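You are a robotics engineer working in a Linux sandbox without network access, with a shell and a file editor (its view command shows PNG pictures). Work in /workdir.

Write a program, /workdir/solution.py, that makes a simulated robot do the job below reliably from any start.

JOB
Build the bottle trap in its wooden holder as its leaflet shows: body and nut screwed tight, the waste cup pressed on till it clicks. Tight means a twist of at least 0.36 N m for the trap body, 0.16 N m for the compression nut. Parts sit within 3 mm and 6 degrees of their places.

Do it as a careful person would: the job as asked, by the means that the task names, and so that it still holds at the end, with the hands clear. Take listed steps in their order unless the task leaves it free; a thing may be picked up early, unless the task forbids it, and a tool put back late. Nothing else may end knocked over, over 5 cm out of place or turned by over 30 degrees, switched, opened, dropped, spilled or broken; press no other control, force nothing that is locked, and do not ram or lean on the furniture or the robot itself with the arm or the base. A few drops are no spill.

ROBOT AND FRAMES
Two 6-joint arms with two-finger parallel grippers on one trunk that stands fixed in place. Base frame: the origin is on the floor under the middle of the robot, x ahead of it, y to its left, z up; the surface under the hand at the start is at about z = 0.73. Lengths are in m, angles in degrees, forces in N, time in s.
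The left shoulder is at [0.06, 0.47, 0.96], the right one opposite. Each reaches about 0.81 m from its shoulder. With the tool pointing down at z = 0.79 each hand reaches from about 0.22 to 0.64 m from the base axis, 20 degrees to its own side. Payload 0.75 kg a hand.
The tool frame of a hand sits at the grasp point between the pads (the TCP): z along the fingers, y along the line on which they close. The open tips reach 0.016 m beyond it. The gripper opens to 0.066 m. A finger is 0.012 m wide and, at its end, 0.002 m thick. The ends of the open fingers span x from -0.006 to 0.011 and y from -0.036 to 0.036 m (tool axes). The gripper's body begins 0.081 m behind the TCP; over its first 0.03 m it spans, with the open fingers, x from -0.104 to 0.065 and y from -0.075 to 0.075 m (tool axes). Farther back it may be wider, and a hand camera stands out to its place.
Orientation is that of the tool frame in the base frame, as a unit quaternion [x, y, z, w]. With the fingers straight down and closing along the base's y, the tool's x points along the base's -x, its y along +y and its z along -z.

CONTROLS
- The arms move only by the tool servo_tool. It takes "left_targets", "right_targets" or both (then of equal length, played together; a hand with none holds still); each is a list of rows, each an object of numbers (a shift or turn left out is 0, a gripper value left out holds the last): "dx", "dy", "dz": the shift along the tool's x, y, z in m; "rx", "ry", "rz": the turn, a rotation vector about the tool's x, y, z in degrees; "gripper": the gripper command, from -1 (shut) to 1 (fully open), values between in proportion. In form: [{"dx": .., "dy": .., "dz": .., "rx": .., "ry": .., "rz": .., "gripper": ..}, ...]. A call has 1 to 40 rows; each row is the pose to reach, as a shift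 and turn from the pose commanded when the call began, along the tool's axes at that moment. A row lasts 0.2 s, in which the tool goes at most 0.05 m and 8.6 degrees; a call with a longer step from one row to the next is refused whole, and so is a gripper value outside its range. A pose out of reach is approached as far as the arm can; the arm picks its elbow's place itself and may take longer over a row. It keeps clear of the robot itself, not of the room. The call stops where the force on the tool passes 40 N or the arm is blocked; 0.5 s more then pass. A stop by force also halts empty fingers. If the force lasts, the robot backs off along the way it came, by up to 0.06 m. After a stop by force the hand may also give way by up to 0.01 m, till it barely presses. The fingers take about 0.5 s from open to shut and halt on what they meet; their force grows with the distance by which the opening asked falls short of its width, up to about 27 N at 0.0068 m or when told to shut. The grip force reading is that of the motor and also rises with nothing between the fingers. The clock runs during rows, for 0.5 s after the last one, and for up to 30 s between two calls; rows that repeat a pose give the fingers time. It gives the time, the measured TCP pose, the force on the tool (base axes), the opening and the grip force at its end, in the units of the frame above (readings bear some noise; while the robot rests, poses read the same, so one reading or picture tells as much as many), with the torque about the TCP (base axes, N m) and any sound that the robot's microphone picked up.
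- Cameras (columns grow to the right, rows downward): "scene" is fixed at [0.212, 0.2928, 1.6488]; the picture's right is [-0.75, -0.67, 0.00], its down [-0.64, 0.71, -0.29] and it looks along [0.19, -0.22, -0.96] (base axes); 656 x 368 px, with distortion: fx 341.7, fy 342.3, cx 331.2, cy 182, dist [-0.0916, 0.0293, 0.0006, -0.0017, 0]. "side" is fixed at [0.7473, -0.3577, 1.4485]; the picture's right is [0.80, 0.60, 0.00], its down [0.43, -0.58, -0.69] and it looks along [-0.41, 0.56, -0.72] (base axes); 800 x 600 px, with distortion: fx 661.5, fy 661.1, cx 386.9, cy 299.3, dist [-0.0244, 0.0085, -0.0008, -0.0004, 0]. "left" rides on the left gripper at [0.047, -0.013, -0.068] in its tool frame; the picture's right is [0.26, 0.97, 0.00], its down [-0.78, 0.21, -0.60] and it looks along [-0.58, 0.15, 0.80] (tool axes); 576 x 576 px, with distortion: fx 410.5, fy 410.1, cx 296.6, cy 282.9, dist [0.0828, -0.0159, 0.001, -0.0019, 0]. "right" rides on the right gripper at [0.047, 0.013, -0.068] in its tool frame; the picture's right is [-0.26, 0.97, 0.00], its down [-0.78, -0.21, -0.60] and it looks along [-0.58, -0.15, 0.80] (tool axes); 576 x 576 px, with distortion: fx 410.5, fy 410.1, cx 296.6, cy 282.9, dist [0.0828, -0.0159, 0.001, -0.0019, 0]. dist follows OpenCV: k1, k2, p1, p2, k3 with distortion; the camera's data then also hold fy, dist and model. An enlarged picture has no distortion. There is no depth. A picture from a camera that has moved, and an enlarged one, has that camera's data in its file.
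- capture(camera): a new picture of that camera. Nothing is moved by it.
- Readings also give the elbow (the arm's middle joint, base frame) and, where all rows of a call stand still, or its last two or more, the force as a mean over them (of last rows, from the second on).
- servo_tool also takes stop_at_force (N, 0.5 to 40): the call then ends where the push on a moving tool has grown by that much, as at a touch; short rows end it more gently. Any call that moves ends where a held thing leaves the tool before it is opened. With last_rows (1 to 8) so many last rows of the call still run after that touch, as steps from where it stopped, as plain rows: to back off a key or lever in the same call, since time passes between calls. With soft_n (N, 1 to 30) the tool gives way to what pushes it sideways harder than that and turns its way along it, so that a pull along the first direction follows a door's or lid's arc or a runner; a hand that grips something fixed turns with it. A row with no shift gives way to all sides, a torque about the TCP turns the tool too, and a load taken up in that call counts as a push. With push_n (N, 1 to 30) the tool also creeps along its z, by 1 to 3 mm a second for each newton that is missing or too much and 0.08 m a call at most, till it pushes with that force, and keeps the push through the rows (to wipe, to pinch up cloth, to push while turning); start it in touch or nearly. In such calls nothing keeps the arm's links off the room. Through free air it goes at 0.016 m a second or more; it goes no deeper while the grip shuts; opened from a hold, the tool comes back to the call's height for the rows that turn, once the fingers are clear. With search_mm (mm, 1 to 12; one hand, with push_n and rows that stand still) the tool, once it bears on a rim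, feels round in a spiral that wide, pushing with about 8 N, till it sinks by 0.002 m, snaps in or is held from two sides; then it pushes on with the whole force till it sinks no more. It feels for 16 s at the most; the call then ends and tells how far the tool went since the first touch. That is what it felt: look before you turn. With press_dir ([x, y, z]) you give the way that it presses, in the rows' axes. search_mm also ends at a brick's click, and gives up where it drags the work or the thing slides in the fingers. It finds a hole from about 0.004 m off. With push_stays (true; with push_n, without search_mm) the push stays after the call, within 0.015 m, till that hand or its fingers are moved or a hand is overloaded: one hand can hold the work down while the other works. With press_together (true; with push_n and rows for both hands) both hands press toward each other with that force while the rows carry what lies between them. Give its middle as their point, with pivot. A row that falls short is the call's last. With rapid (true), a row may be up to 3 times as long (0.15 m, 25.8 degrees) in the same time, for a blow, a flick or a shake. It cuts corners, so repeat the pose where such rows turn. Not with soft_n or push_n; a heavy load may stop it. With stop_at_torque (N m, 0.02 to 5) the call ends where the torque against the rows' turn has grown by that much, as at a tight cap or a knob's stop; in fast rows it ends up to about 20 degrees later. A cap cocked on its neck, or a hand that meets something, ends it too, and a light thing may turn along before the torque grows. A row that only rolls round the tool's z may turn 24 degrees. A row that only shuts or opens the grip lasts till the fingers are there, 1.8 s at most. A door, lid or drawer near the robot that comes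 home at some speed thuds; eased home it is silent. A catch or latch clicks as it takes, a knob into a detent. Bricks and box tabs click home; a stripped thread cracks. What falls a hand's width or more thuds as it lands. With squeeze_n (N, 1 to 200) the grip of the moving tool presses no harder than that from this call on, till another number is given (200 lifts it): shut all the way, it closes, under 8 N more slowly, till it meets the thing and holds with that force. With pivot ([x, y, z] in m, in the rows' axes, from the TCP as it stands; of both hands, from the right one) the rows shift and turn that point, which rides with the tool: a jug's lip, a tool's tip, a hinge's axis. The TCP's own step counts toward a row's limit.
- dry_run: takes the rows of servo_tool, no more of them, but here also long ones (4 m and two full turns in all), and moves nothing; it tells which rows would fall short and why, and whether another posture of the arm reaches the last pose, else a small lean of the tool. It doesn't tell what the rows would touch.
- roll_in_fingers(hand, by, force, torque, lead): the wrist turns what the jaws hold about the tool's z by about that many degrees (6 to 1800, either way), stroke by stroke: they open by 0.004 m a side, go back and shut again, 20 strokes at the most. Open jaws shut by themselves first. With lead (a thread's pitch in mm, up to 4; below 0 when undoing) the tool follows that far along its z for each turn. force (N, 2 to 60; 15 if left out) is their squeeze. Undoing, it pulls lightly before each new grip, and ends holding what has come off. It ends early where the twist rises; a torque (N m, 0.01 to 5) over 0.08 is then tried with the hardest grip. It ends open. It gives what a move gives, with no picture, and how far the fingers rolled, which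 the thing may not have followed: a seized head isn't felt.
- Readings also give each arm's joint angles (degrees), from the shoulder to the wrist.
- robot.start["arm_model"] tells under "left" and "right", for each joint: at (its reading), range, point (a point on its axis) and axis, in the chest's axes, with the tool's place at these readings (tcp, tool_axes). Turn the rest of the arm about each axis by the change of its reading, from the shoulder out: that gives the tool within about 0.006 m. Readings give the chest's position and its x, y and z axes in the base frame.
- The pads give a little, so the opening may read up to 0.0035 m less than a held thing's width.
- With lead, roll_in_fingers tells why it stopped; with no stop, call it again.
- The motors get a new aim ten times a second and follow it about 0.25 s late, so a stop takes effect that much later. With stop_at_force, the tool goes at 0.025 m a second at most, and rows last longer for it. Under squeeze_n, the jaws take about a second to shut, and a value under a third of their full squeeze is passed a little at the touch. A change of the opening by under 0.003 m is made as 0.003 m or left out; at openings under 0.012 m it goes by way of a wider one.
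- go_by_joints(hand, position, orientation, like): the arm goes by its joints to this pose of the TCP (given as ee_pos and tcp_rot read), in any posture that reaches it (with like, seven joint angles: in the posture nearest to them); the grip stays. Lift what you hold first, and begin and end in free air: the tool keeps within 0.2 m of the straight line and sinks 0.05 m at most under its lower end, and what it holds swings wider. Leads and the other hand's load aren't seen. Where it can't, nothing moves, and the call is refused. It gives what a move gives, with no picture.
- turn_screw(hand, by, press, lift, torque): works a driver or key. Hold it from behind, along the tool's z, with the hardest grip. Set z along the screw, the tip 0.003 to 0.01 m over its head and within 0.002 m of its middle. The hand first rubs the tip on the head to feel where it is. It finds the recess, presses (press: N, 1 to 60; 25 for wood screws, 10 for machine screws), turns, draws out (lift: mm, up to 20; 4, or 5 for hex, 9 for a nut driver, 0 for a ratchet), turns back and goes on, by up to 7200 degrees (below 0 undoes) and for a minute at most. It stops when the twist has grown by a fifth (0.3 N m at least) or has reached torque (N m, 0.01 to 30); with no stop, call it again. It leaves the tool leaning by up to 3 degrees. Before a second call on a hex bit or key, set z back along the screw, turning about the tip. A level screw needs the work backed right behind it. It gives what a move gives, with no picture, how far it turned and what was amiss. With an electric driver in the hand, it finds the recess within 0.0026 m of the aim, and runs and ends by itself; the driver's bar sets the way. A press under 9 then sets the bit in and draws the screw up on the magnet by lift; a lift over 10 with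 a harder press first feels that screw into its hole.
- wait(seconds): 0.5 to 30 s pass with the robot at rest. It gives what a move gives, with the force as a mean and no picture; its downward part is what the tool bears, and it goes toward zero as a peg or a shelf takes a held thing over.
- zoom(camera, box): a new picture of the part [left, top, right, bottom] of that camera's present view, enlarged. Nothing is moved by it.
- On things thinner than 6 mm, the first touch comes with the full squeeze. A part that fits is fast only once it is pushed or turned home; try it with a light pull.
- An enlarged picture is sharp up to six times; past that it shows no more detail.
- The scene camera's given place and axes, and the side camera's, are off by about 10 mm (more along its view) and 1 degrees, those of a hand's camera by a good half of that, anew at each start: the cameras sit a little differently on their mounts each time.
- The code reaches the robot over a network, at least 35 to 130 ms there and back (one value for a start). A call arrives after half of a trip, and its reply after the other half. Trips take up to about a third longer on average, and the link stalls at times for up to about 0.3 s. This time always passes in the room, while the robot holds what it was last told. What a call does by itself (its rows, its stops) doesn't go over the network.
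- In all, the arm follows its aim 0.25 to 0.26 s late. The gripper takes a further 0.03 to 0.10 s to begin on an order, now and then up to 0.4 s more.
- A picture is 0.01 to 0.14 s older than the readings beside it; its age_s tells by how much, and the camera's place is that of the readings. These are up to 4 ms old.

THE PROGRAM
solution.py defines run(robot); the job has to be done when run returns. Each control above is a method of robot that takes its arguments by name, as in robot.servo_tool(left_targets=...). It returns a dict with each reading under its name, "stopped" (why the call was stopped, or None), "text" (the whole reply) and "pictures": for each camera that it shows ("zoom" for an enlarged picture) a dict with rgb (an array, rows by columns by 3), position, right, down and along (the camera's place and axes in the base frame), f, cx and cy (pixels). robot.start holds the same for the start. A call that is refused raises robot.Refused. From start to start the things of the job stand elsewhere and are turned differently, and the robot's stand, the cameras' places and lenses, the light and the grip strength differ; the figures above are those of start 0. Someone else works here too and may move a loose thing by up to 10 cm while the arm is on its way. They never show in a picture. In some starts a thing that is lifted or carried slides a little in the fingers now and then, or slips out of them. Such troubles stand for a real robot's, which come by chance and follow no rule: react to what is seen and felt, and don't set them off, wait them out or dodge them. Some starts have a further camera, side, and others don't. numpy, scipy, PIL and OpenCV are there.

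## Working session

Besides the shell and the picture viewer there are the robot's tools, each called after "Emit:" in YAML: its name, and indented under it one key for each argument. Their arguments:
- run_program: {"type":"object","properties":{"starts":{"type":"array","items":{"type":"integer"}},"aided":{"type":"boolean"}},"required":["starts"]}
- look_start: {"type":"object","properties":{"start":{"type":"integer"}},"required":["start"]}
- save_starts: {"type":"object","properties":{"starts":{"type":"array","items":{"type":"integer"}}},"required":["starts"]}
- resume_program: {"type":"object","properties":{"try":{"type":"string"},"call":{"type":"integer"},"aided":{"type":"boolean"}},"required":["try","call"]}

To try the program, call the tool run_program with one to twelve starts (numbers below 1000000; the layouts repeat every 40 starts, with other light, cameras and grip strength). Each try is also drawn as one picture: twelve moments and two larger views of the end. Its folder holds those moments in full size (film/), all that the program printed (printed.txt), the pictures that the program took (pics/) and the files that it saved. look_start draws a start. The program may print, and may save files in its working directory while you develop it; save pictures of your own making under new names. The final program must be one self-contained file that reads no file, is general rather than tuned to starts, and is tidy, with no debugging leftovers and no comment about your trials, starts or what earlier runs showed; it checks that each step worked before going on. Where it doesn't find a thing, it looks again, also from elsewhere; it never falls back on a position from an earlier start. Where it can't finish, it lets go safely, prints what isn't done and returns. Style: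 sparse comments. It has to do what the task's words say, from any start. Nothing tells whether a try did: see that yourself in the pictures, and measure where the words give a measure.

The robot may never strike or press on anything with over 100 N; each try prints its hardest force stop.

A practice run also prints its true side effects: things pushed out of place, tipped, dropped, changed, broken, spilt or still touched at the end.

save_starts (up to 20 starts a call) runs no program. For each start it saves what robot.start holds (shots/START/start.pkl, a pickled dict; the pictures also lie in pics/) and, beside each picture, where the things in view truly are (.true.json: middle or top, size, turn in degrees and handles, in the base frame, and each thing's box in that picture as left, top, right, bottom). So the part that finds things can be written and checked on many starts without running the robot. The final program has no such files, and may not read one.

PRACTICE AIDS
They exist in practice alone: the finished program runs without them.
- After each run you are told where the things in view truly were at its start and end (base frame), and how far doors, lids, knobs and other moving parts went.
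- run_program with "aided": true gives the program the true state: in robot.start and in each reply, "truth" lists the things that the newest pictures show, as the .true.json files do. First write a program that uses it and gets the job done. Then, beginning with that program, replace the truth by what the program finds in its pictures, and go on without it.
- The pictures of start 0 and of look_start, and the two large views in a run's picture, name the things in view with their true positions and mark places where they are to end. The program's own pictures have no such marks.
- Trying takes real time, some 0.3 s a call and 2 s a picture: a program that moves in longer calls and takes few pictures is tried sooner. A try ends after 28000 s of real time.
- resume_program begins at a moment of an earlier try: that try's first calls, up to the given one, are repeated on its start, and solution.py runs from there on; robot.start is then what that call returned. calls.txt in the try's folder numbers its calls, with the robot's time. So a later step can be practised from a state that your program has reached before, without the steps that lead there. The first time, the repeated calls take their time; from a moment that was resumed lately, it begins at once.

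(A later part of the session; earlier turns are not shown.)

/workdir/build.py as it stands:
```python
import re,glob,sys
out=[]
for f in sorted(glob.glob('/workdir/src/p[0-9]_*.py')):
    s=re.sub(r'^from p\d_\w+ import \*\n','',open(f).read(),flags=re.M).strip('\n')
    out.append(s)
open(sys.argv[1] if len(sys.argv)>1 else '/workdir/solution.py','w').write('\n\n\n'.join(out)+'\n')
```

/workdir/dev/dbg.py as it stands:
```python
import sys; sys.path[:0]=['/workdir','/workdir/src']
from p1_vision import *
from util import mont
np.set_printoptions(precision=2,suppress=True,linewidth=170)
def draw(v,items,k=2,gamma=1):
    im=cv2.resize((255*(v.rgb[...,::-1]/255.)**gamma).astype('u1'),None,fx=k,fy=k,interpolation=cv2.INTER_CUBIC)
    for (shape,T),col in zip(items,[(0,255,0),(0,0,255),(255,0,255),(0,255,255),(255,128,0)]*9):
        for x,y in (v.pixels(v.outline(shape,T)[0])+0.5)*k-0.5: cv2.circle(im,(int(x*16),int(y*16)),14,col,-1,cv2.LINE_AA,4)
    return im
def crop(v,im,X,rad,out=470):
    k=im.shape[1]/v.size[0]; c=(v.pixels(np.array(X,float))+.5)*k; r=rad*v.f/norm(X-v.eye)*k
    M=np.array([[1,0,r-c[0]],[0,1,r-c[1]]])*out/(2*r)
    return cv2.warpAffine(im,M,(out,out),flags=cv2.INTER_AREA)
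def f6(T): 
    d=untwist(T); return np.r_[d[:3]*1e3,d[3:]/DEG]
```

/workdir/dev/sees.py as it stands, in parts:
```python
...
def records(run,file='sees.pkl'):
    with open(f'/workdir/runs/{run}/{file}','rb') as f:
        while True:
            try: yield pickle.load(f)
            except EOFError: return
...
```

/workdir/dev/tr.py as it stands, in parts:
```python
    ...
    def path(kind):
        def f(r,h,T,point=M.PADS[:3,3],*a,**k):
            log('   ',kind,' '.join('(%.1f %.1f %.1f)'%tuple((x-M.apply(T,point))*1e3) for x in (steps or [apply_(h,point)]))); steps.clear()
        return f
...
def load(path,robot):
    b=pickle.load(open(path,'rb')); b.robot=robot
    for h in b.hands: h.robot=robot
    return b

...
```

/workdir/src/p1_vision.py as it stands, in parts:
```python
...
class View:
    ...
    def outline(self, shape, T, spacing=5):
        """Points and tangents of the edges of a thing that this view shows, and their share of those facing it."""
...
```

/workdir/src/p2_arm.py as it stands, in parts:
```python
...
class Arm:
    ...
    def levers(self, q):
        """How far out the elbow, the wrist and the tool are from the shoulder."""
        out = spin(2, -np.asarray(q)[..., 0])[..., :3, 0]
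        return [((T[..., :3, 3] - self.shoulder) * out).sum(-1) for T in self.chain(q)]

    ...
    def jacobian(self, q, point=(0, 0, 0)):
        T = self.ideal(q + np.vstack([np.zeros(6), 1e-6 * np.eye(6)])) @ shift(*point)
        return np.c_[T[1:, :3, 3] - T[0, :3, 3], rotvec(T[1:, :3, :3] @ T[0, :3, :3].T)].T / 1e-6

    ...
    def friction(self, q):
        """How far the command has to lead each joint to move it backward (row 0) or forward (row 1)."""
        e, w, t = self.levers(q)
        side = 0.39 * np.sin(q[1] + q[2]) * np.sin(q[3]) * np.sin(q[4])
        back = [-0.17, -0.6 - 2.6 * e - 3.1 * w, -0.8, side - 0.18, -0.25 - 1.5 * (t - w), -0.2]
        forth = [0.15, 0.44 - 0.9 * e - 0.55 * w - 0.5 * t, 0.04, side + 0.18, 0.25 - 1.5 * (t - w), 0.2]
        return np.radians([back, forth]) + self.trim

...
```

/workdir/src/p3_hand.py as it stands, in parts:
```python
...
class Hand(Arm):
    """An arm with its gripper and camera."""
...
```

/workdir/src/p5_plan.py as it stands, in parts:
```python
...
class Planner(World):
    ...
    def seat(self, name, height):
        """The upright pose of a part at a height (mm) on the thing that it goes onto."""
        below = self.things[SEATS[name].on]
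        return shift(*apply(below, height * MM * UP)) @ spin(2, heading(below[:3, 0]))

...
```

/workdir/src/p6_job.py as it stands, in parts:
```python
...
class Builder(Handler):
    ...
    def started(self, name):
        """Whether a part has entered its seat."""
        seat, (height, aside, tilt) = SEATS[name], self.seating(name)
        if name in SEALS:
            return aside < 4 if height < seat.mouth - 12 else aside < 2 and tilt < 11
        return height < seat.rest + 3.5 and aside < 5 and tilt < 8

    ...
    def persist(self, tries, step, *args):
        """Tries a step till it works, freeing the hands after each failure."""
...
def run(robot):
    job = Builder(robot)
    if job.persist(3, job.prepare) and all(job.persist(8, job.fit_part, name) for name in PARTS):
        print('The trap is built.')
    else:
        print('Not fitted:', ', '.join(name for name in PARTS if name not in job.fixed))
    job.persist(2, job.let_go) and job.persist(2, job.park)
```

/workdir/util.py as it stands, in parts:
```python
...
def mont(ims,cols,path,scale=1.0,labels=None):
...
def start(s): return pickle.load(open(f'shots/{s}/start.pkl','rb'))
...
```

```bash
cd /workdir; cat dev/tr.py dev/full.py dev/ed.py R.sh L.sh dev/sees.py m.py; ls; ls runs | tail -20; nproc; free -g
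```

```text
"""Development tracing: logs and annotated pictures."""
import sys,time,pickle,inspect as _i; sys.path[:0]=['/workdir/dev','/workdir/src','/workdir']
import numpy as np, cv2
np.set_printoptions(precision=1,suppress=True,linewidth=170)
LOG=[None]; CNT=[0]; T0=time.process_time()
def log(*a):
    if LOG[0] is None: LOG[0]=open('log.txt','w')
    print(*a,file=LOG[0],flush=True)
def install(M):
    MM,DEG,inv=M.MM,M.DEG,M.inv
    def f6(T): d=M.untwist(T); return np.r_[d[:3]*1e3,d[3:]/DEG]
    def draw(v,shape,T,tag):
        k=1.25; im=cv2.resize(v.rgb[...,::-1],None,fx=k,fy=k,interpolation=cv2.INTER_CUBIC)
        for x,y in (v.pixels(v.outline(shape,T)[0])+0.5)*k-0.5: cv2.circle(im,(int(x*16),int(y*16)),14,(0,255,0),-1,cv2.LINE_AA,4)
        CNT[0]+=1; cv2.imwrite('d%03d_%s.jpg'%(CNT[0],tag.replace(' ','_')),im); return CNT[0]
    depth=[0]
    def wrap(cls,name,after=None,before=None):
        if not hasattr(cls,name): return
        f=getattr(cls,name)
        def g(s,*a,**k):
            if before: before(s,*a,**k)
            try: r=f(s,*a,**k)
            except M.Trouble as e:
                if not getattr(e,'told',0): log('   !! %s: %s'%(name,e)); e.told=1
                raise
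            if after: after(r,s,*a,**k)
            return r
        setattr(cls,name,g)
    fits=[]; fit0=M.fit
    def fit(views,shape,T,spread,reaches=(12,5,3),prior=None):
        r=fit0(views,shape,T,spread,reaches,prior); fits.append((views[0],shape,r)); del fits[:-900]; return r
    for m in list(sys.modules.values()):
        if getattr(m,'fit',None) is fit0: m.fit=fit
    B=M.Builder; see0=B.see
    def keep(v,name,caller,starts,a,T):
        names={id(sh):n for n,sh in M.SHAPES.items()}
        pickle.dump(dict(jpg=cv2.imencode('.jpg',v.rgb,[cv2.IMWRITE_JPEG_QUALITY,97])[1],camera=v.camera,f=v.f,centre=v.centre,backdrop=v.backdrop,screens=[(names.get(id(sh),sh),P) for sh,P in v.screens],name=name,caller=caller,starts=starts,args=a[:2],T=T,n=CNT[0]+1),open('sees.pkl','ab'))
    fit1=fit
    def hover_fit(views,shape,T,*a,**k):
        r=fit1(views,shape,T,*a,**k)
        if sys._getframe(1).f_code.co_name=='hover': log('   neck d',f6(inv(T)@r.pose),'top',M.apply(r.pose,[0,0,shape[0].top])*1e3,'%.2f %d'%(r.score,r.count),'#%d'%draw(views[0],shape,r.pose,'neck'))
        return r
    M.fit=hover_fit
    def see(s,hand,name,starts,*a,**k):
        fits.clear(); caller=sys._getframe(1).f_code.co_name
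        try: r=see0(s,hand,name,starts,*a,**k)
        except M.Trouble as e:
            v,sh,f=max(fits,key=lambda x:x[2].score); keep(v,name,caller,starts,a,None); log('  see FAIL',caller,name,'%.2f %d'%(f.score,f.count),'#%d'%draw(v,sh,f.pose,'fail_'+name)); raise
        f=[x[2] for x in fits if x[2].pose is r[0]]; f=f[0] if f else fits[-1][2]
        keep(r[1],name,caller,starts,a,r[0])
        log('  see',caller,name,'d',f6(inv(starts[0])@r[0]),'at',r[0][:3,3]*1e3,'lean %.1f'%(M.lean_of(r[0])/DEG),'%.2f %d sh %.2f'%(f.score,f.count,f.share),'#%d'%draw(r[1],M.SHAPES[name],r[0],caller+'_'+name),'tone %.2f %.2f'%tuple(M.tone_of(r[1],name,r[0]))); return r
    B.see=see
    now=lambda s:'t=%.0f c=%d'%(max(h.reply['time_s'] for h in s.hands),getattr(s.robot,'calls',0))
    def desc(T): return 'lean %.0f'%(180-M.lean_of(T)/DEG)
    wrap(B,'check_load',after=lambda r,s,h,*a,**k:log('   load w %.1f'%(h.width*1e3),h.load[1][:3,3]*1e3,'yaw %.1f'%(M.heading((h.tool@h.load[1])[:3,0])/DEG)))
    wrap(B,'insert',before=lambda s,h:log('insert',h.load[0],now(s)))
    wrap(B,'set_down',before=lambda s,h:log('set down',h.load[0],now(s)))
    wrap(B,'inspect',after=lambda r,s,n,*a,**k:log('  inspect',n,np.array(s.seating(n)),now(s)))
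    wrap(B,'fit_part',after=lambda r,s,n:ck(n,s))
    wrap(B,'prepare',after=lambda r,s:ck('cal',s))
    wrap(B,'let_go',before=lambda s:(ck('trouble%d'%s.robot.calls,s),log('let go',[h.load and h.load[0] for h in s.hands])))
    wrap(B,'take_in',after=lambda r,s,v,names:len(names)==1 and log('  scout',r,now(s)))
    wrap(M.Hand,'bear_down',after=lambda r,h,T,f:log('    bear',f,'%.1f'%r,h.miss(T,M.TIPS)*1e3))
    wrap(B,'stroke',after=lambda r,s,n,*a,**k:log('  stroke',n,r[0].side,'%.0f'%(r[2]/DEG)))
    wrap(B,'survey',after=lambda r,s:log('survey missing',set(M.PARTS)-set(r)-set(s.fixed),now(s)))
    def cal(r,s,h):
        res=np.array([f6(inv(p)@h.tool_at(q)@h.camera@inv(sn)@p) for q,sn,p,w in h.sightings])
        log('calibrated',h.side,'rms',np.round(np.sqrt((res**2).mean(0))*10),'/10 off',h.error[:6]/DEG,'stand',h.error[9:12]*1e3,'%.1f'%(h.error[14]/DEG),'cam',h.error[15:18]*1e3,now(s))
    wrap(B,'calibrate',after=cal)
    wrap(B,'take',before=lambda s,n,h,hold,g:log('take',n,h.side,'w %.0f'%(hold.width*1e3),desc(s.things[n]@g),h.joints_for(s.things[n]@g)/DEG,now(s)))
    H=M.Hand; steps=[]
    def steer(r,h,T,p,*a,**k): steps.append(apply_(h,p))
    apply_=lambda h,p:M.apply(h.tool,p)
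    wrap(H,'steer',after=steer)
    def path(kind):
        def f(r,h,T,point=M.PADS[:3,3],*a,**k):
            log('   ',kind,' '.join('(%.1f %.1f %.1f)'%tuple((x-M.apply(T,point))*1e3) for x in (steps or [apply_(h,point)]))); steps.clear()
        return f
    wrap(H,'settle',after=path('settle')); wrap(H,'lower',after=path('lower'))
    tw=[]
    def twist(r,h): tw.append('%.2f'%r)
    wrap(H,'twist',after=twist)
    def wind(r,h,*a,**k): log('    wind',np.array(r[0]/DEG),'torques',' '.join(tw),'w %.1f'%(h.width*1e3),'F',np.array(h.reply[h.side+'_wrist_force'])); tw.clear()
    wrap(H,'wind',after=wind)
    wrap(H,'grip',after=lambda r,h,w,*a,**k:log('    grip %.1f -> %.1f %.0fN'%(w*1e3,h.width*1e3,h.reply[h.side+'_gripper_force'])))
    known=('arm_model','stopped','text','time_s','pictures','truth','chest position','chest axes')
    def read(r,h,reply):
        extra={k:v for k,v in reply.items() if k not in known and not k.startswith(('stops so','stopped in')) and not k.startswith(('left_','right_')) and 'joints allow' not in k}
        if extra or reply['stopped']: log('    reply',reply['stopped'],extra)
    wrap(M.Arm,'read',after=read)
    send0=M.Arm.send
    def send(h,aims,grip=None):
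        q0,a0=h.q.copy(),h.aim.copy(); f=sys._getframe(1); names=[]
        while f and len(names)<4:
            if f.f_code.co_name!='g': names.append(f.f_code.co_name)
            f=f.f_back
        send0(h,aims,grip)
        pickle.dump(dict(side=h.side,q0=q0,a0=a0,aims=np.array(aims),q=h.q.copy(),trim=np.array(h.trim),load=h.load and h.load[0],w=h.width,by=names,F=h.reply[h.side+'_wrist_force'],Tq=h.reply[h.side+'_torque']),open('moves.pkl','ab'))
    M.Arm.send=send
class Counted:
    def __init__(s,r): s.r=r; s.calls=0
    def __getattr__(s,k):
        f=getattr(s.r,k)
        if k in('start','Refused'): return f
        def g(**a): s.calls+=1; return f(**a)
        return g
def ck(name,b):
    r=b.robot; b.robot=None
    for h in b.hands: h.robot=None
    pickle.dump(b,open(name+'.pkl','wb')); b.robot=r
    for h in b.hands: h.robot=r
    log('checkpoint',name,'call',r.calls)
def load(path,robot):
    b=pickle.load(open(path,'rb')); b.robot=robot
    for h in b.hands: h.robot=robot
    return b

NAMES={'trap bowl':'bowl','trap body':'body','inlet tube':'tube','compression nut':'nut','waste cup':'cup','basket strainer':'strainer'}
def truth(b,*names):
    r=b.robot.capture(camera='scene')
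    for t in r.get('truth',[]):
        if NAMES.get(t['name'],t['name']) in names: log('   TRUE',t['name'],t['centre'],'yaw',t['yaw'],'tilt',t['tilt'],t['foot_top_z'])
import sys; sys.path[:0]=['/workdir/dev','/workdir/src']
import tr, p6_job as M
def run(robot):
    tr.install(M); M.run(tr.Counted(robot))
def sub(f,a,b,n=1):
    s=open(f).read(); assert s.count(a)>=1,(f,a); assert n!=1 or s.count(a)==1,(f,a,s.count(a)); open(f,'w').write(s.replace(a,b))
def cut(f,a,b,new):
    s=open(f).read(); i=s.index(a); j=s.index(b,i) if b else len(s); open(f,'w').write(s[:i]+new+s[j:])
P0,P1,P2,P3,P4,P5,P6=['/workdir/src/p%d_%s.py'%x for x in enumerate('geo vision arm hand survey plan job'.split())]
#!/bin/bash
# R.sh RUN CKPT COUNT TRIES : writes a resuming solution.py and tells the call
c=$(grep "^checkpoint $2 call" runs/$1/log.txt | tail -1 | awk '{print $NF}')
t=0; [[ "$2" == trouble* ]] && t=1
sed "s#CKPT#$1/$2#; s/CALL/$c/; s/TROUBLE/$t/; s/COUNT/${3:-8}/; s/TRIES/${4:-4}/" dev/res.py > solution.py; echo call $c
#!/bin/bash
# short view of a run's log
for d in runs/$1*; do echo "== $d"; grep -v "^    \|^  see [sci]\|^   load\|^checkpoint\|^survey missing set()\|^  stroke\|^insert\|^calibrated" $d/log.txt | cut -c1-${2:-150}; done
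import sys,pickle,time; sys.path[:0]=['/workdir/dev','/workdir/src']
from p6_job import *
from dbg import *
def records(run,file='sees.pkl'):
    with open(f'/workdir/runs/{run}/{file}','rb') as f:
        while True:
            try: yield pickle.load(f)
            except EOFError: return
def view_of(r):
    C=r['camera']; v=View(dict(rgb=cv2.imdecode(r['jpg'],1),position=C[:3,3],right=C[:3,0],down=C[:3,1],along=C[:3,2],f=r['f'],cx=r['centre'][0],cy=r['centre'][1]),screens=[(SHAPES[s] if isinstance(s,str) else s,P) for s,P in r['screens']])
    v.backdrop=r['backdrop']; return v
import sys,glob,cv2
from util import mont
S=int(sys.argv[1]); ims=[];lab=[]
for a in sys.argv[2:]:
    run,ns=a.split(':')
    for n in eval('[%s]'%ns):
        f=glob.glob('runs/%s/d%03d_*.jpg'%(run.replace('_','_start'),n))[0]
        im=cv2.imread(f); k=S/max(im.shape[:2]); ims.append(cv2.resize(im,None,fx=k,fy=k,interpolation=cv2.INTER_AREA)); lab.append(f.split('/')[-1][:-4])
mont(ims,min(len(ims),1400//S),'v/a.png',labels=lab)
L.sh
R.sh
__pycache__
build.py
dev
m.py
pics
rect.py
runs
shots
solution.py
src
src_049
start0
summ.py
t.py
t10.py
t11.py
t12.py
t13.py
t14.py
t15.py
t16.py
t17.py
t18.py
t19.py
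t2.py
t20.py
t21.py
t2b.py
t3.py
t4.py
t5.py
t6.py
t7.py
t8.py
t9.py
util.py
v
048_start1
049_start0
049_start2
049_start3
049_start4
050_start0
051_start0
051_start12
051_start3
051_start6
051_start7
051_start8
052_start12
053_start12
054_start12
055_start12
056_start3
056_start6
056_start7
056_start8
2
               total        used        free      shared  buff/cache   available
Mem:               3           0           3           0           0           3
Swap:              0           0           0
```

```bash
cd /workdir; cat runs/056_start7/printed.txt; grep -n "checkpoint" runs/056_start7/log.txt; awk '/checkpoint tube call/,/checkpoint tube seal/' runs/056_start7/log.txt | cut -c1-200 | grep -v "^    settle\|^   load\|see check_load\|neck d" | head -90
```

```text
Trouble: the bowl seal has missed its seat
Trouble: the fingers missed the bowl seal
Trouble: the right arm was stopped: stopped in row 4 (right hand): the held thing left the tool; the commanded pose is now the measured one
Trouble: the tube seal has missed its seat
Trouble: the tube seal has missed its seat
Trouble: the nut does not run down its thread
The trap is built.
4:checkpoint cal call 76
38:checkpoint bowl call 167
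96:checkpoint trouble259 call 259
110:checkpoint trouble279 call 279
125:checkpoint trouble299 call 299
132:checkpoint bowl seal call 318
189:checkpoint body call 485
210:checkpoint tube call 544
245:checkpoint trouble599 call 599
276:checkpoint trouble646 call 646
341:checkpoint tube seal call 762
389:checkpoint trouble920 call 920
421:checkpoint nut call 968
453:checkpoint cup call 1045
475:checkpoint strainer call 1099
476:checkpoint trouble1099 call 1099
checkpoint tube call 544
survey missing set() t=832 c=557
take tube seal right w 4 lean 0 [-53.2  32.2 105.5   0.2  42.4  -4. ] t=832 c=557
  see spot tube seal d [0.5 0.3 0.5 0.5 0.2 0. ] at [ 312.  -159.4  744.7] lean 0.1 0.93 452 sh 1.00 #60 tone -0.47 -0.89
  see spot tube seal d [-0.   0.   0.2  0.   0.1  0. ] at [ 312.  -159.4  744.9] lean 0.1 0.94 347 sh 0.77 #61 tone -0.38 -0.91
    lower (0.0 -0.9 -0.8)
    grip 0.0 -> 3.3 30N
insert tube seal t=853 c=572
    grip 17.3 -> 17.4 0N
  see inspect tube seal d [-0.7 -0.1 -6.3 -4.4 19.6 -0.3] at [ 427.  -114.7  900.9] lean 19.6 0.91 364 sh 0.81 #72 tone -0.17 -1.06
  see inspect tube d [ 0.4 -0.2  0.1 -0.3 -0.3 -0. ] at [ 427.1 -114.3  800.8] lean 0.5 0.73 253 sh 0.59 #73 tone 0.15 -0.31
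  inspect tube seal [100.1   1.5  19.6] t=884 c=599
   !! fit_part: the tube seal has missed its seat
checkpoint trouble599 call 599
let go [None, None]
    grip 66.0 -> 65.4 0N
  see inspect tube seal d [-0.1 -0.1  0.1  0.   0.  -1. ] at [ 426.9 -114.7  901. ] lean 19.6 0.86 382 sh 0.85 #74 tone -0.49 -0.97
  see inspect tube d [ 0.5 -0.9  0.5 -0.5 -0.3 -0. ] at [ 427.4 -114.3  801.3] lean 0.6 0.71 232 sh 0.57 #75 tone 0.01 -0.31
  inspect tube seal [99.8  1.5 19.6] t=892 c=606
take tube seal right w 4 lean 31 [ -32.7   43.    55.8  -28.    96.2 -101.1] t=892 c=606
  see spot tube seal d [ 0.1 -0.2  0.   0.3  0.  -0. ] at [ 427.2 -114.9  901. ] lean 19.6 0.89 450 sh 0.95 #76 tone 0.10 -1.02
  see spot tube seal d [ 0.1 -0.  -0.2 -0.5  0.1  0. ] at [ 427.3 -114.9  900.8] lean 19.7 0.95 272 sh 0.65 #77 tone 0.03 -1.01
    lower (-0.2 1.5 2.5) (-1.0 -0.2 -4.9)
    grip 0.0 -> 2.4 30N
insert tube seal t=918 c=624
    grip 16.4 -> 16.2 0N
  see inspect tube seal d [  1.6  -0.6  -5.5 -10.4 -18.4  -0.2] at [ 427.9 -115.2  900.8] lean 18.0 0.85 392 sh 0.85 #84 tone 0.03 -1.06
  see inspect tube d [ 2.4 -1.7  1.3 -0.2 -1.4 -0. ] at [ 427.3 -112.5  803.5] lean 1.4 0.78 181 sh 0.51 #85 tone 0.29 -0.29
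  inspect tube seal [97.3  0.7 18. ] t=942 c=646
   !! fit_part: the tube seal has missed its seat
checkpoint trouble646 call 646
let go [None, None]
    grip 66.0 -> 66.0 0N
  see inspect tube seal d [ 0.1  0.  -0.  -0.7  0.5  1.4] at [ 428.  -115.1  900.8] lean 18.1 0.87 393 sh 0.83 #86 tone -0.02 -1.05
  see inspect tube d [-0.8 -0.5 -0.7 -0.3  0.5  0. ] at [ 428.4 -115.8  802.8] lean 0.6 0.77 233 sh 0.61 #87 tone 0.14 -0.31
  inspect tube seal [98.   0.6 18.1] t=951 c=653
take tube seal right w 4 lean 18 [-47.4  28.2  78.2  12.6  60.1  45.1] t=951 c=653
  see spot tube seal d [-0.2  0.3  0.3  0.4 -1.   0. ] at [ 427.6 -115.1  900.9] lean 18.6 0.93 394 sh 0.86 #88 tone -0.06 -1.03
  see spot tube seal d [0.1 0.1 0.1 0.1 0.  0. ] at [ 427.6 -115.   901.1] lean 18.6 0.93 305 sh 0.68 #89 tone -0.15 -1.08
    lower (0.2 0.0 0.2) (0.5 0.1 0.3) (0.5 -0.9 -3.9)
    grip 0.0 -> 3.3 30N
insert tube seal t=976 c=671
    grip 17.3 -> 17.1 0N
  see inspect tube seal d [  0.    0.2 -39.7   7.4  -9.   -0.3] at [ 428.  -114.4  869.1] lean 11.6 0.76 201 sh 0.47 #109 tone -0.49 -0.87
  see inspect tube d [-0.3  0.1 -0.6 -0.2  0.1 -0. ] at [ 427.7 -114.4  800.5] lean 0.2 0.71 269 sh 0.62 #110 tone -0.22 -0.36
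  inspect tube seal [68.5  0.2 11.6] t=1039 c=726
    lower (-0.4 0.1 7.9) (-0.1 0.4 7.6) (0.3 -0.4 5.5) (0.4 -0.5 3.8) (0.4 -0.3 3.1) (-0.2 0.3 -0.9)
    lower (0.3 -0.3 21.7) (0.6 0.1 18.7) (0.6 -0.2 15.9) (-0.3 0.9 13.1) (-0.5 0.5 8.6) (-0.5 0.2 5.8) (0.3 -0.3 1.8) (-0.1 -0.9 1.1) (-0.8 1.6 0.7) (0.0 1.6 0.5) (0.0 1.5 0.4)
    grip 42.0 -> 42.0 0N
  see FAIL inspect tube seal 0.90 101 #111
  see inspect tube seal d [ 0.4 -0.8  0.8 -7.2  9.2 -0.6] at [ 427.6 -115.3  869.8] lean 0.2 0.85 237 sh 0.54 #112 tone -0.26 -0.96
  see inspect tube d [-2.5  0.4  1.5  0.5  1.1  0. ] at [ 427.7 -116.7  802. ] lean 1.2 0.68 293 sh 0.57 #113 tone 0.08 -0.36
  inspect tube seal [67.8  0.9  0. ] t=1099 c=762
checkpoint tube seal call 762
```

```bash
cd /workdir; python m.py 460 056_7:70,71,72,74,84,86; sed -n 210,245p runs/056_start7/log.txt | cut -c1-200
```

```text
checkpoint tube call 544
survey missing set() t=832 c=557
take tube seal right w 4 lean 0 [-53.2  32.2 105.5   0.2  42.4  -4. ] t=832 c=557
  see spot tube seal d [0.5 0.3 0.5 0.5 0.2 0. ] at [ 312.  -159.4  744.7] lean 0.1 0.93 452 sh 1.00 #60 tone -0.47 -0.89
  see spot tube seal d [-0.   0.   0.2  0.   0.1  0. ] at [ 312.  -159.4  744.9] lean 0.1 0.94 347 sh 0.77 #61 tone -0.38 -0.91
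    settle (-0.2 1.1 0.8)
    lower (0.0 -0.9 -0.8)
    settle (0.0 -0.9 0.0)
    grip 0.0 -> 3.3 30N
  see check_load tube seal d [-0.2 -0.8 -0.2 -0.1 -0.8  0.4] at [ 312.3 -159.7  791.1] lean 0.9 0.89 216 sh 0.48 #62 tone -0.47 -0.95
   load w 3.3 [  3.9 -18.2  18. ] yaw 0.8
insert tube seal t=853 c=572
  see check_load tube seal d [-0.1  0.2  0.2  0.1  0.4  0.4] at [ 426.2 -114.8  931.9] lean 0.6 0.88 216 sh 0.48 #63 tone -0.35 -1.02
   load w 3.3 [  3.8 -18.   17.8] yaw 27.5
    settle (0.2 -0.3 0.1)
  see check_load tube seal d [ 0.1 -0.  -0.1  0.  -0.1 -0. ] at [ 426.4 -115.3  912.9] lean 0.2 0.90 216 sh 0.48 #64 tone -0.30 -1.05
   load w 3.3 [  3.8 -18.   17.9] yaw 27.0
   neck d [ 0.6 -0.8 -0.1 -0.4 -0.1 -0. ] top [ 426.8 -114.6  906.3] 0.75 166 #65
    settle (0.8 0.0 1.5) (-1.0 0.8 1.0) (-0.0 -0.1 1.4)
  see check_load tube seal d [-0.   0.   0.  -0.1 -0.   0.1] at [ 426.7 -114.2  909.7] lean 0.2 0.91 216 sh 0.48 #66 tone -0.31 -1.06
   load w 3.3 [  3.8 -18.   17.9] yaw 27.1
   neck d [-0.1 -0.7 -0.2 -0.3 -0.  -0. ] top [ 426.9 -114.7  906.1] 0.75 167 #67
    settle (0.6 0.0 1.5) (0.3 -0.1 0.5)
  see check_load tube seal d [ 0.1 -0.  -0.1 -0.  -0.   0.1] at [ 426.3 -115.3  908.9] lean 0.3 0.90 216 sh 0.48 #68 tone -0.24 -1.07
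   load w 3.3 [  3.8 -18.1  18. ] yaw 27.0
   neck d [ 0.  -0.2 -0.4  0.1 -0.   0. ] top [ 427.2 -114.6  905.7] 0.76 181 #69
    settle (-0.9 -0.8 -0.8) (0.4 -0.0 -0.6)
  see check_load tube seal d [-0.   0.   0.1  0.1  0.   0.5] at [ 427.5 -114.3  907.2] lean 0.5 0.91 216 sh 0.48 #70 tone -0.27 -1.06
   load w 3.3 [  3.8 -18.   17.9] yaw 27.6
   neck d [-0.2  0.   0.  -0.1  0.1 -0. ] top [ 427.  -114.8  905.7] 0.74 176 #71
    grip 17.3 -> 17.4 0N
  see inspect tube seal d [-0.7 -0.1 -6.3 -4.4 19.6 -0.3] at [ 427.  -114.7  900.9] lean 19.6 0.91 364 sh 0.81 #72 tone -0.17 -1.06
  see inspect tube d [ 0.4 -0.2  0.1 -0.3 -0.3 -0. ] at [ 427.1 -114.3  800.8] lean 0.5 0.73 253 sh 0.59 #73 tone 0.15 -0.31
  inspect tube seal [100.1   1.5  19.6] t=884 c=599
   !! fit_part: the tube seal has missed its seat
checkpoint trouble599 call 599
```

View /workdir/v/a.png

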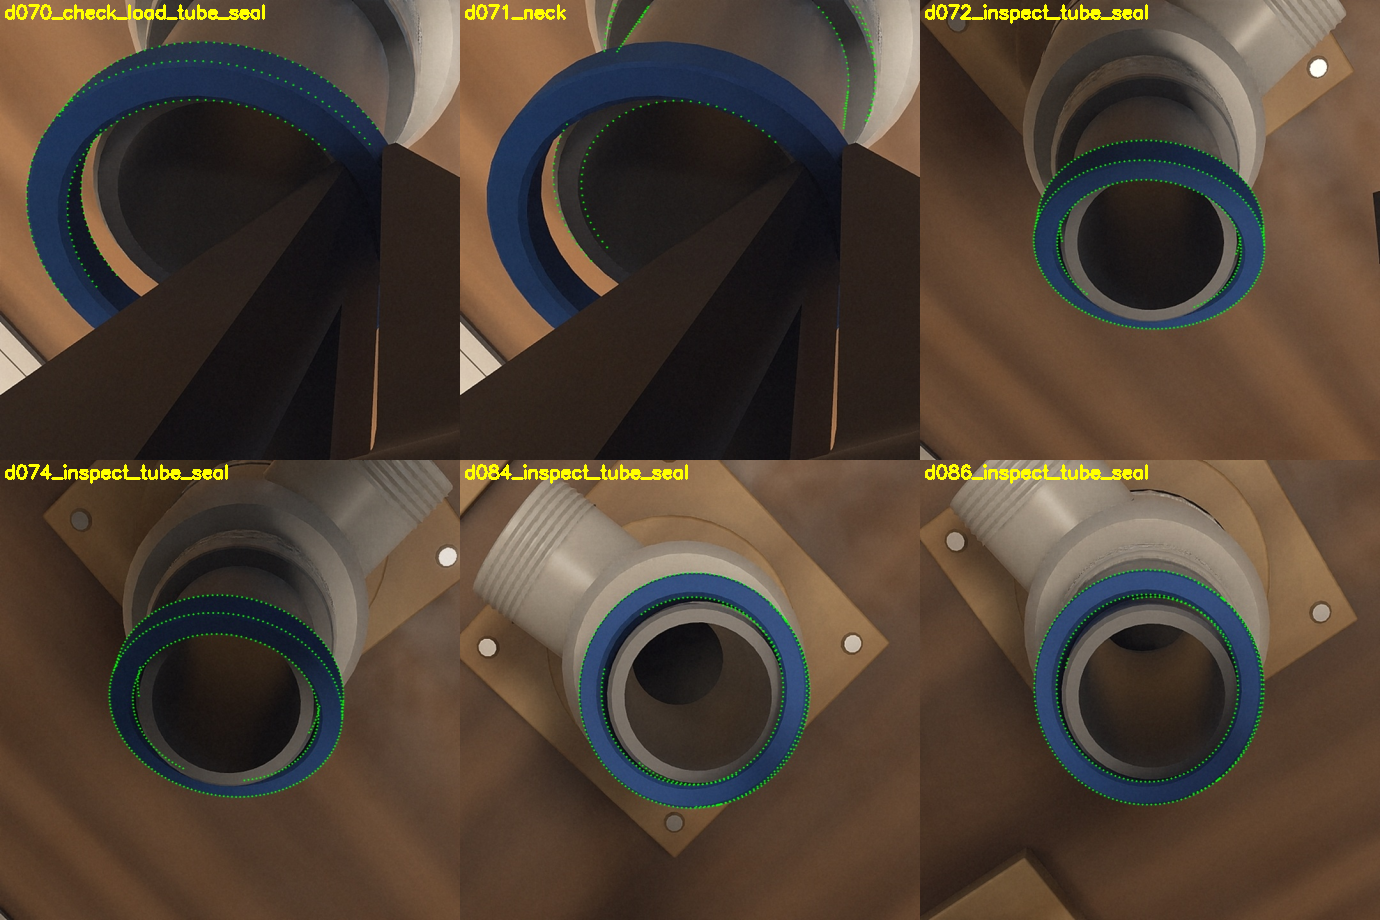

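```bash
cd /workdir; cat > e.py <<'E'
from dev.ed import *
sub(P6,"""            return aside < 4 if height < seat.mouth - 12 else aside < 2 and tilt < 11
""","""            highest = height + SHAPES[name][0].outline[0, 0] / MM * np.sin(tilt * DEG)
            return aside < 4 if highest < seat.mouth - 1.5 else aside < 2 and tilt < 11
""")
sub(P6,"""    job.persist(2, job.let_go) and job.persist(2, job.park)
""","""    job.persist(2, job.let_go)
    job.persist(2, job.park)
""")
E
python e.py; python build.py; python -c "import solution"; wc solution.py
```

```text
 1691 10960 84873 solution.py
```

Emit:
run_program:
  starts: [1]

```text
start 1: the program ran to its end; ended at 835 s after 514 calls; force stops 0; side effects: bt seal is still touched; picture: runs/057_start1/film.png
truly, at the start (base frame, m): trap bowl middle [0.607, -0.085, 0.76], turned -13.0 degrees; bowl seal middle [0.347, -0.005, 0.746], turned -80.0 degrees; inlet tube middle [0.395, -0.231, 0.782], turned 7.0 degrees; tube seal middle [0.361, -0.084, 0.747], turned -80.0 degrees; basket strainer middle [0.367, 0.097, 0.744], turned 102.0 degrees; trap body middle [0.595, 0.13, 0.756], turned 166.0 degrees; compression nut middle [0.478, 0.092, 0.742], turned 161.0 degrees; waste cup middle [0.582, -0.261, 0.749], turned 91.0 degrees; seal rest middle [0.353, -0.04, 0.737], turned 10.0 degrees; tube stand middle [0.575, -0.185, 0.747], turned -90.0 degrees; soap tank middle [0.36, 0.26, 0.753], turned -90.0 degrees; drip dish middle [0.445, 0.26, 0.738], turned -90.0 degrees
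truly, at the end (base frame, m): trap bowl middle [0.485, -0.06, 0.768], turned -34.0 degrees; bowl seal middle [0.486, -0.059, 0.784], turned -50.0 degrees; inlet tube middle [0.485, -0.059, 0.853], turned -42.0 degrees; tube seal middle [0.183, -0.664, 1.03], turned -132.0 degrees; basket strainer middle [0.367, 0.097, 0.744], turned 102.0 degrees; trap body middle [0.481, -0.071, 0.826], turned -109.0 degrees; compression nut middle [0.478, 0.092, 0.742], turned 161.0 degrees; waste cup middle [0.582, -0.261, 0.749], turned 91.0 degrees; plate divider middle [0.425, -0.63, 0.778], turned -90.0 degrees; plate divider middle [0.465, -0.63, 0.778], turned -90.0 degrees; green tea towel middle [0.451, 0.609, 0.754], its own corners [[0.445, 0.627, 0.733], [0.538, 0.499, 0.745], [0.37, 0.535, 0.733], [0.41, 0.743, 0.733]], 23% lying open; plate divider middle [0.505, -0.63, 0.778], turned -90.0 degrees; divider block middle [0.505, -0.63, 0.741], turned -90.0 degrees; plate divider middle [0.545, -0.63, 0.778], turned -90.0 degrees
Trouble: the fingers missed the body
Trouble: the tube seal is not where it was
Trouble: the tube seal is not where it was
Trouble: there is no place to set the tube seal down
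Trouble: there is no place to set the tube seal down
Trouble: there is no place to set the tube seal down
Trouble: there is no place to set the tube seal down
Trouble: there is no place to set the tube seal down
Trouble: there is no place to set the tube seal down
Not fitted: tube seal, nut, cup, strainer
Trouble: there is no place to set the tube seal down
Trouble: there is no place to set the tube seal down
```

View /workdir/runs/057_start1/film.png

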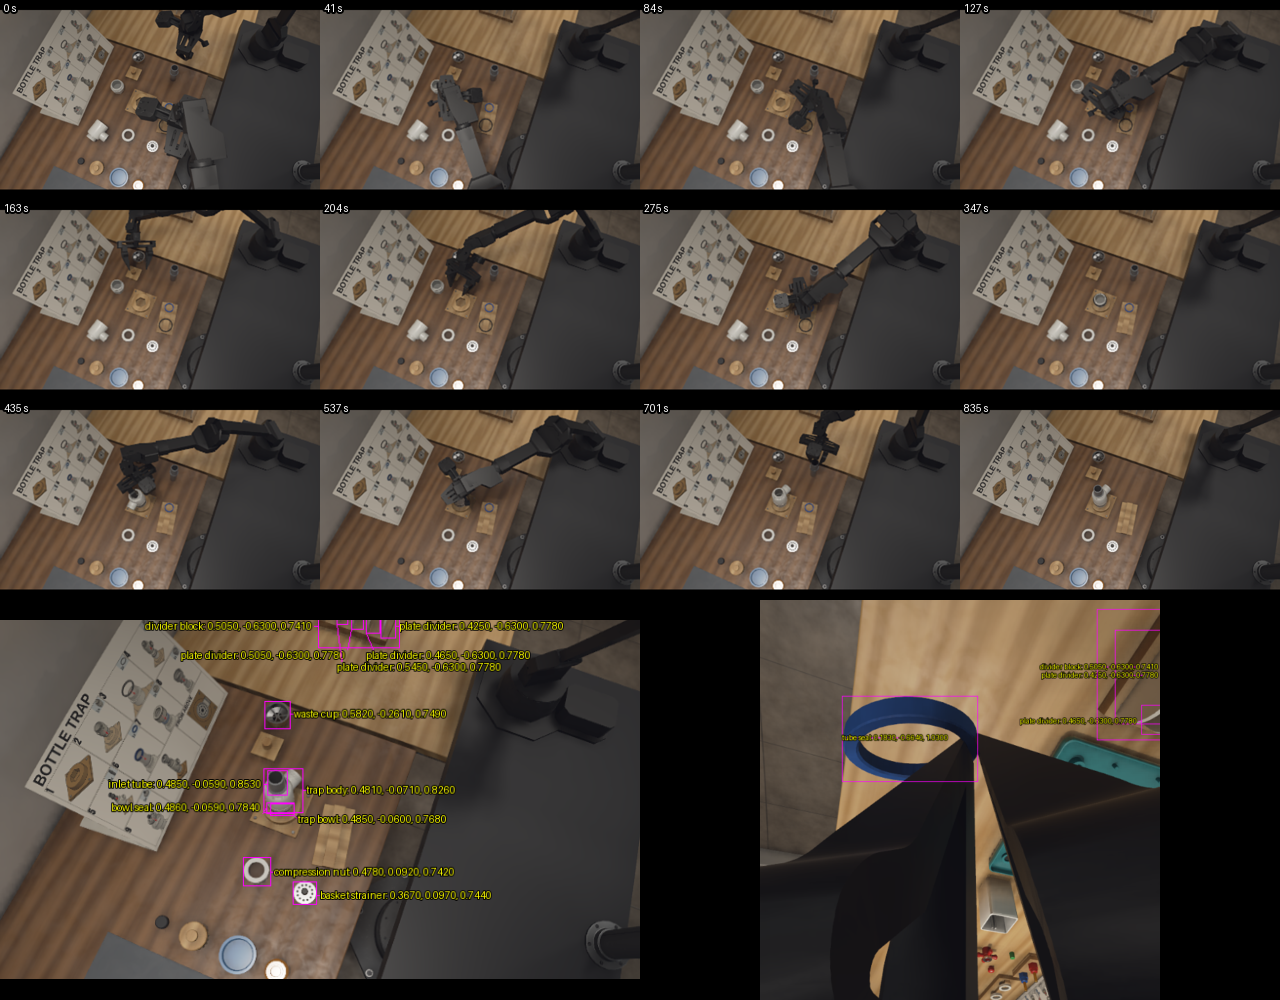

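```bash
cd /workdir; ls runs/057_start1/pics | tail -24; tail -40 runs/057_start1/calls.txt | cut -c1-150
```

```text
501_zoom.json
501_zoom.png
504_zoom.json
504_zoom.png
507_zoom.json
507_zoom.png
518_zoom.json
518_zoom.png
523_zoom.json
523_zoom.png
528_zoom.json
528_zoom.png
533_zoom.json
533_zoom.png
538_zoom.json
538_zoom.png
543_zoom.json
543_zoom.png
548_zoom.json
548_zoom.png
554_zoom.json
554_zoom.png
559_zoom.json
559_zoom.png
475 791.3 s servo_tool
476 793.1 s servo_tool
477 794.0 s servo_tool
478 794.1 s zoom
479 795.5 s servo_tool
480 796.4 s servo_tool
481 798.1 s servo_tool
482 799.1 s servo_tool
483 799.2 s zoom
484 800.6 s servo_tool
485 801.5 s servo_tool
486 803.3 s servo_tool
487 804.2 s servo_tool
488 804.3 s zoom
489 805.6 s servo_tool
490 806.5 s servo_tool
491 808.2 s servo_tool
492 809.2 s servo_tool
493 809.2 s zoom
494 810.5 s servo_tool
495 811.5 s servo_tool
496 813.2 s servo_tool
497 814.2 s servo_tool
498 814.2 s zoom
499 815.5 s servo_tool
500 816.5 s servo_tool
501 818.2 s servo_tool
502 819.2 s servo_tool
503 819.2 s zoom
504 820.5 s servo_tool
505 821.5 s servo_tool
506 823.2 s servo_tool
507 824.2 s servo_tool
508 824.3 s zoom
509 825.6 s servo_tool
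510 826.6 s servo_tool
511 828.3 s servo_tool
512 829.3 s servo_tool
513 829.3 s zoom
514 835.2 s servo_tool
```

```bash
cd /workdir; ls runs/057_start1/pics | grep png | tail -16; python - <<'E'
import cv2,glob
from util import mont
fs=sorted(glob.glob('runs/057_start1/pics/*.png'))[-14:]
fs=[f for f in fs][:8]
ims=[cv2.resize(cv2.imread(f),(340,340)) for f in fs]
mont(ims,4,'v/a.png',labels=[f.split('/')[-1] for f in fs])
E
```

```text
497_zoom.png
498_zoom.png
499_zoom.png
500_zoom.png
501_zoom.png
504_zoom.png
507_zoom.png
518_zoom.png
523_zoom.png
528_zoom.png
533_zoom.png
538_zoom.png
543_zoom.png
548_zoom.png
554_zoom.png
559_zoom.png
```

View /workdir/v/a.png

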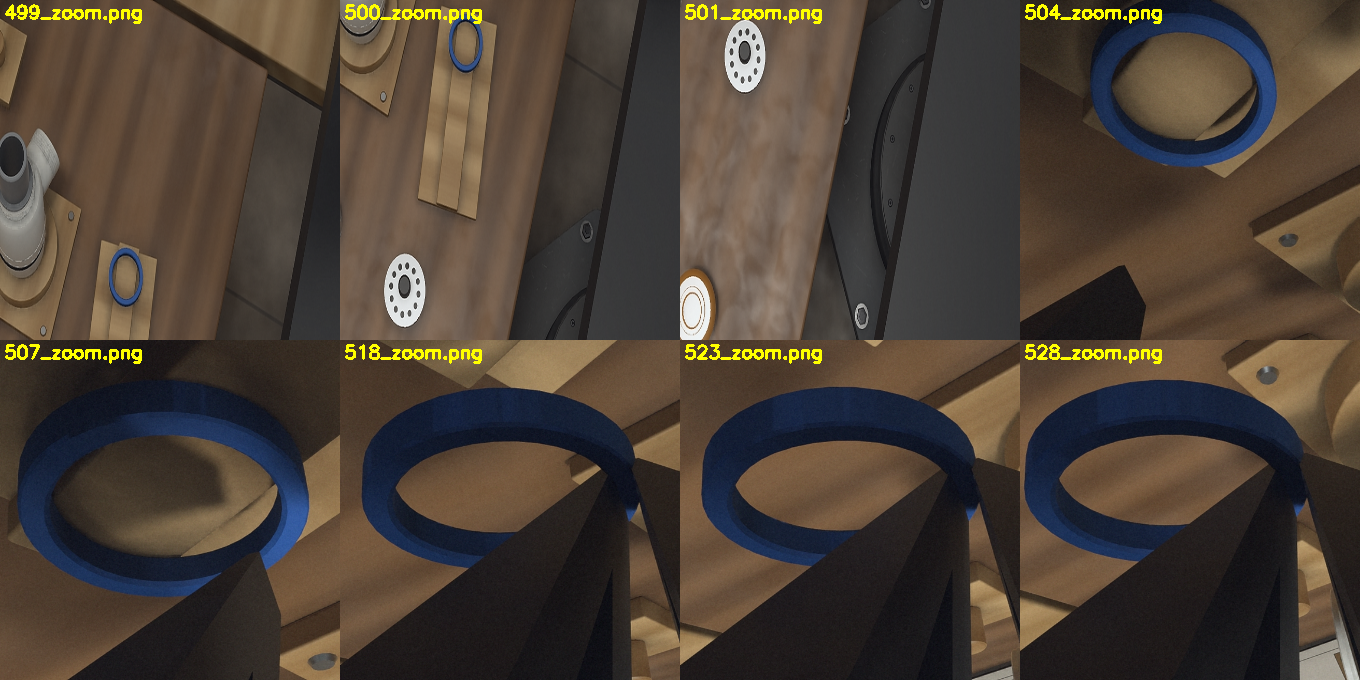

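```bash
cd /workdir; cat > t22.py <<'E'
import sys; sys.path[:0]=['dev','src']
from sees import *
np.set_printoptions(precision=2,suppress=True,linewidth=170)
class R:
    class Refused(Exception): pass
    def __init__(s,n): s.start=pickle.load(open(f'shots/{n}/start.pkl','rb'))
    def go_by_joints(s,**k): raise s.Refused()
D=[]
for n in (3,6,7,8):
    hands={s:Hand(R(n),s) for s in('left','right')}
    for i,m in enumerate(records(f'056_start{n}','moves.pkl')):
        h=hands[m['side']]; q=m['q']
        D.append(dict(m,n=n,i=i,band=h.friction(q),lev=h.levers(q),lead=m['aims'][-1]-q,dq=q-m['q0'],J=h.jacobian(q,TIPS)))
pickle.dump(D,open('v/moves_all.pkl','wb'))
print(len(D))
from collections import Counter
print(Counter(tuple(d['by'][:3]) for d in D).most_common(30))
E
python t22.py
```

```text
2655
[(('follow', 'line', 'steer'), 721), (('follow', 'wind', 'screw'), 510), (('follow', 'line', 'take'), 174), (('relax', 'take', 'pick'), 80), (('follow', 'go', 'calibrate'), 72), (('relax', 'calibrate', 'prepare'), 72), (('relax', 'grip', 'release'), 66), (('follow', 'line', 'release'), 66), (('follow', 'go', 'watch'), 66), (('relax', 'watch', 'inspect'), 66), (('relax', 'grip', 'screw'), 60), (('grip', 'screw', 'tighten'), 60), (('follow', 'go', 'take'), 58), (('relax', 'grip', 'take'), 58), (('follow', 'go', 'park'), 49), (('relax', 'check_load', 'hover'), 48), (('grip', 'take', 'pick'), 40), (('follow', 'line', 'pick'), 38), (('relax', 'check_load', 'pick'), 38), (('follow', 'line', 'insert'), 38), (('relax', 'check_load', 'insert'), 36), (('relax', 'take', 'screw'), 36), (('follow', 'go', 'insert'), 34), (('grip', 'release', 'carry'), 34), (('follow', 'screw', 'tighten'), 30), (('grip', 'take', 'screw'), 18), (('grip', 'release', 'screw'), 18), (('bear_down', 'press_home',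 'fit_part'), 16), (('grip', 'release', 'let_go'), 10), (('follow', 'prepare', 'persist'), 8)]
```

```bash
cd /workdir; cat > t23.py <<'E'
import pickle,numpy as np
import matplotlib; matplotlib.use('Agg'); import matplotlib.pyplot as plt
D=pickle.load(open('v/moves_all.pkl','rb')); DEG=np.pi/180
free=[d for d in D if d['by'][0]=='follow' and (d['by'][1]=='go' or d['by'][2] in('take','release','pick','insert') or d['by'][2:4]==['steer','settle'])]
fig,ax=plt.subplots(6,1,figsize=(15,14))
for j in range(6):
    for k,d in enumerate(free):
        A=np.vstack([d['a0'],d['aims']])[:,j]; s=np.diff(A); s=s[np.abs(s)>1e-7]
        if abs(d['dq'][j])<0.15*DEG or not len(s): continue
        w=np.sign(s[-1])
        if np.sign(d['dq'][j])!=w: continue
        r=(d['lead'][j]-(d['band'][int(w>0),j]-d['trim'][j]*0))/DEG
        big=abs(s[-1])>1.0*DEG
        ax[j].plot(k,r,('x' if big else '.'),color=('r' if w>0 else 'b') if d['side']=='right' else ('orange' if w>0 else 'c'),ms=4)
    ax[j].set_ylim(-.8,.8); ax[j].grid(); ax[j].set_ylabel('j%d'%j)
    for k in range(1,len(free)):
        if free[k]['n']!=free[k-1]['n']: ax[j].axvline(k,color='k')
plt.tight_layout(); plt.savefig('v/a.png',dpi=90)
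E
python t23.py
```

```text
Traceback (most recent call last):
  File "/workdir/t23.py", line 2, in <module>
    import matplotlib; matplotlib.use('Agg'); import matplotlib.pyplot as plt
    ^^^^^^^^^^^^^^^^^
ModuleNotFoundError: No module named 'matplotlib'
```

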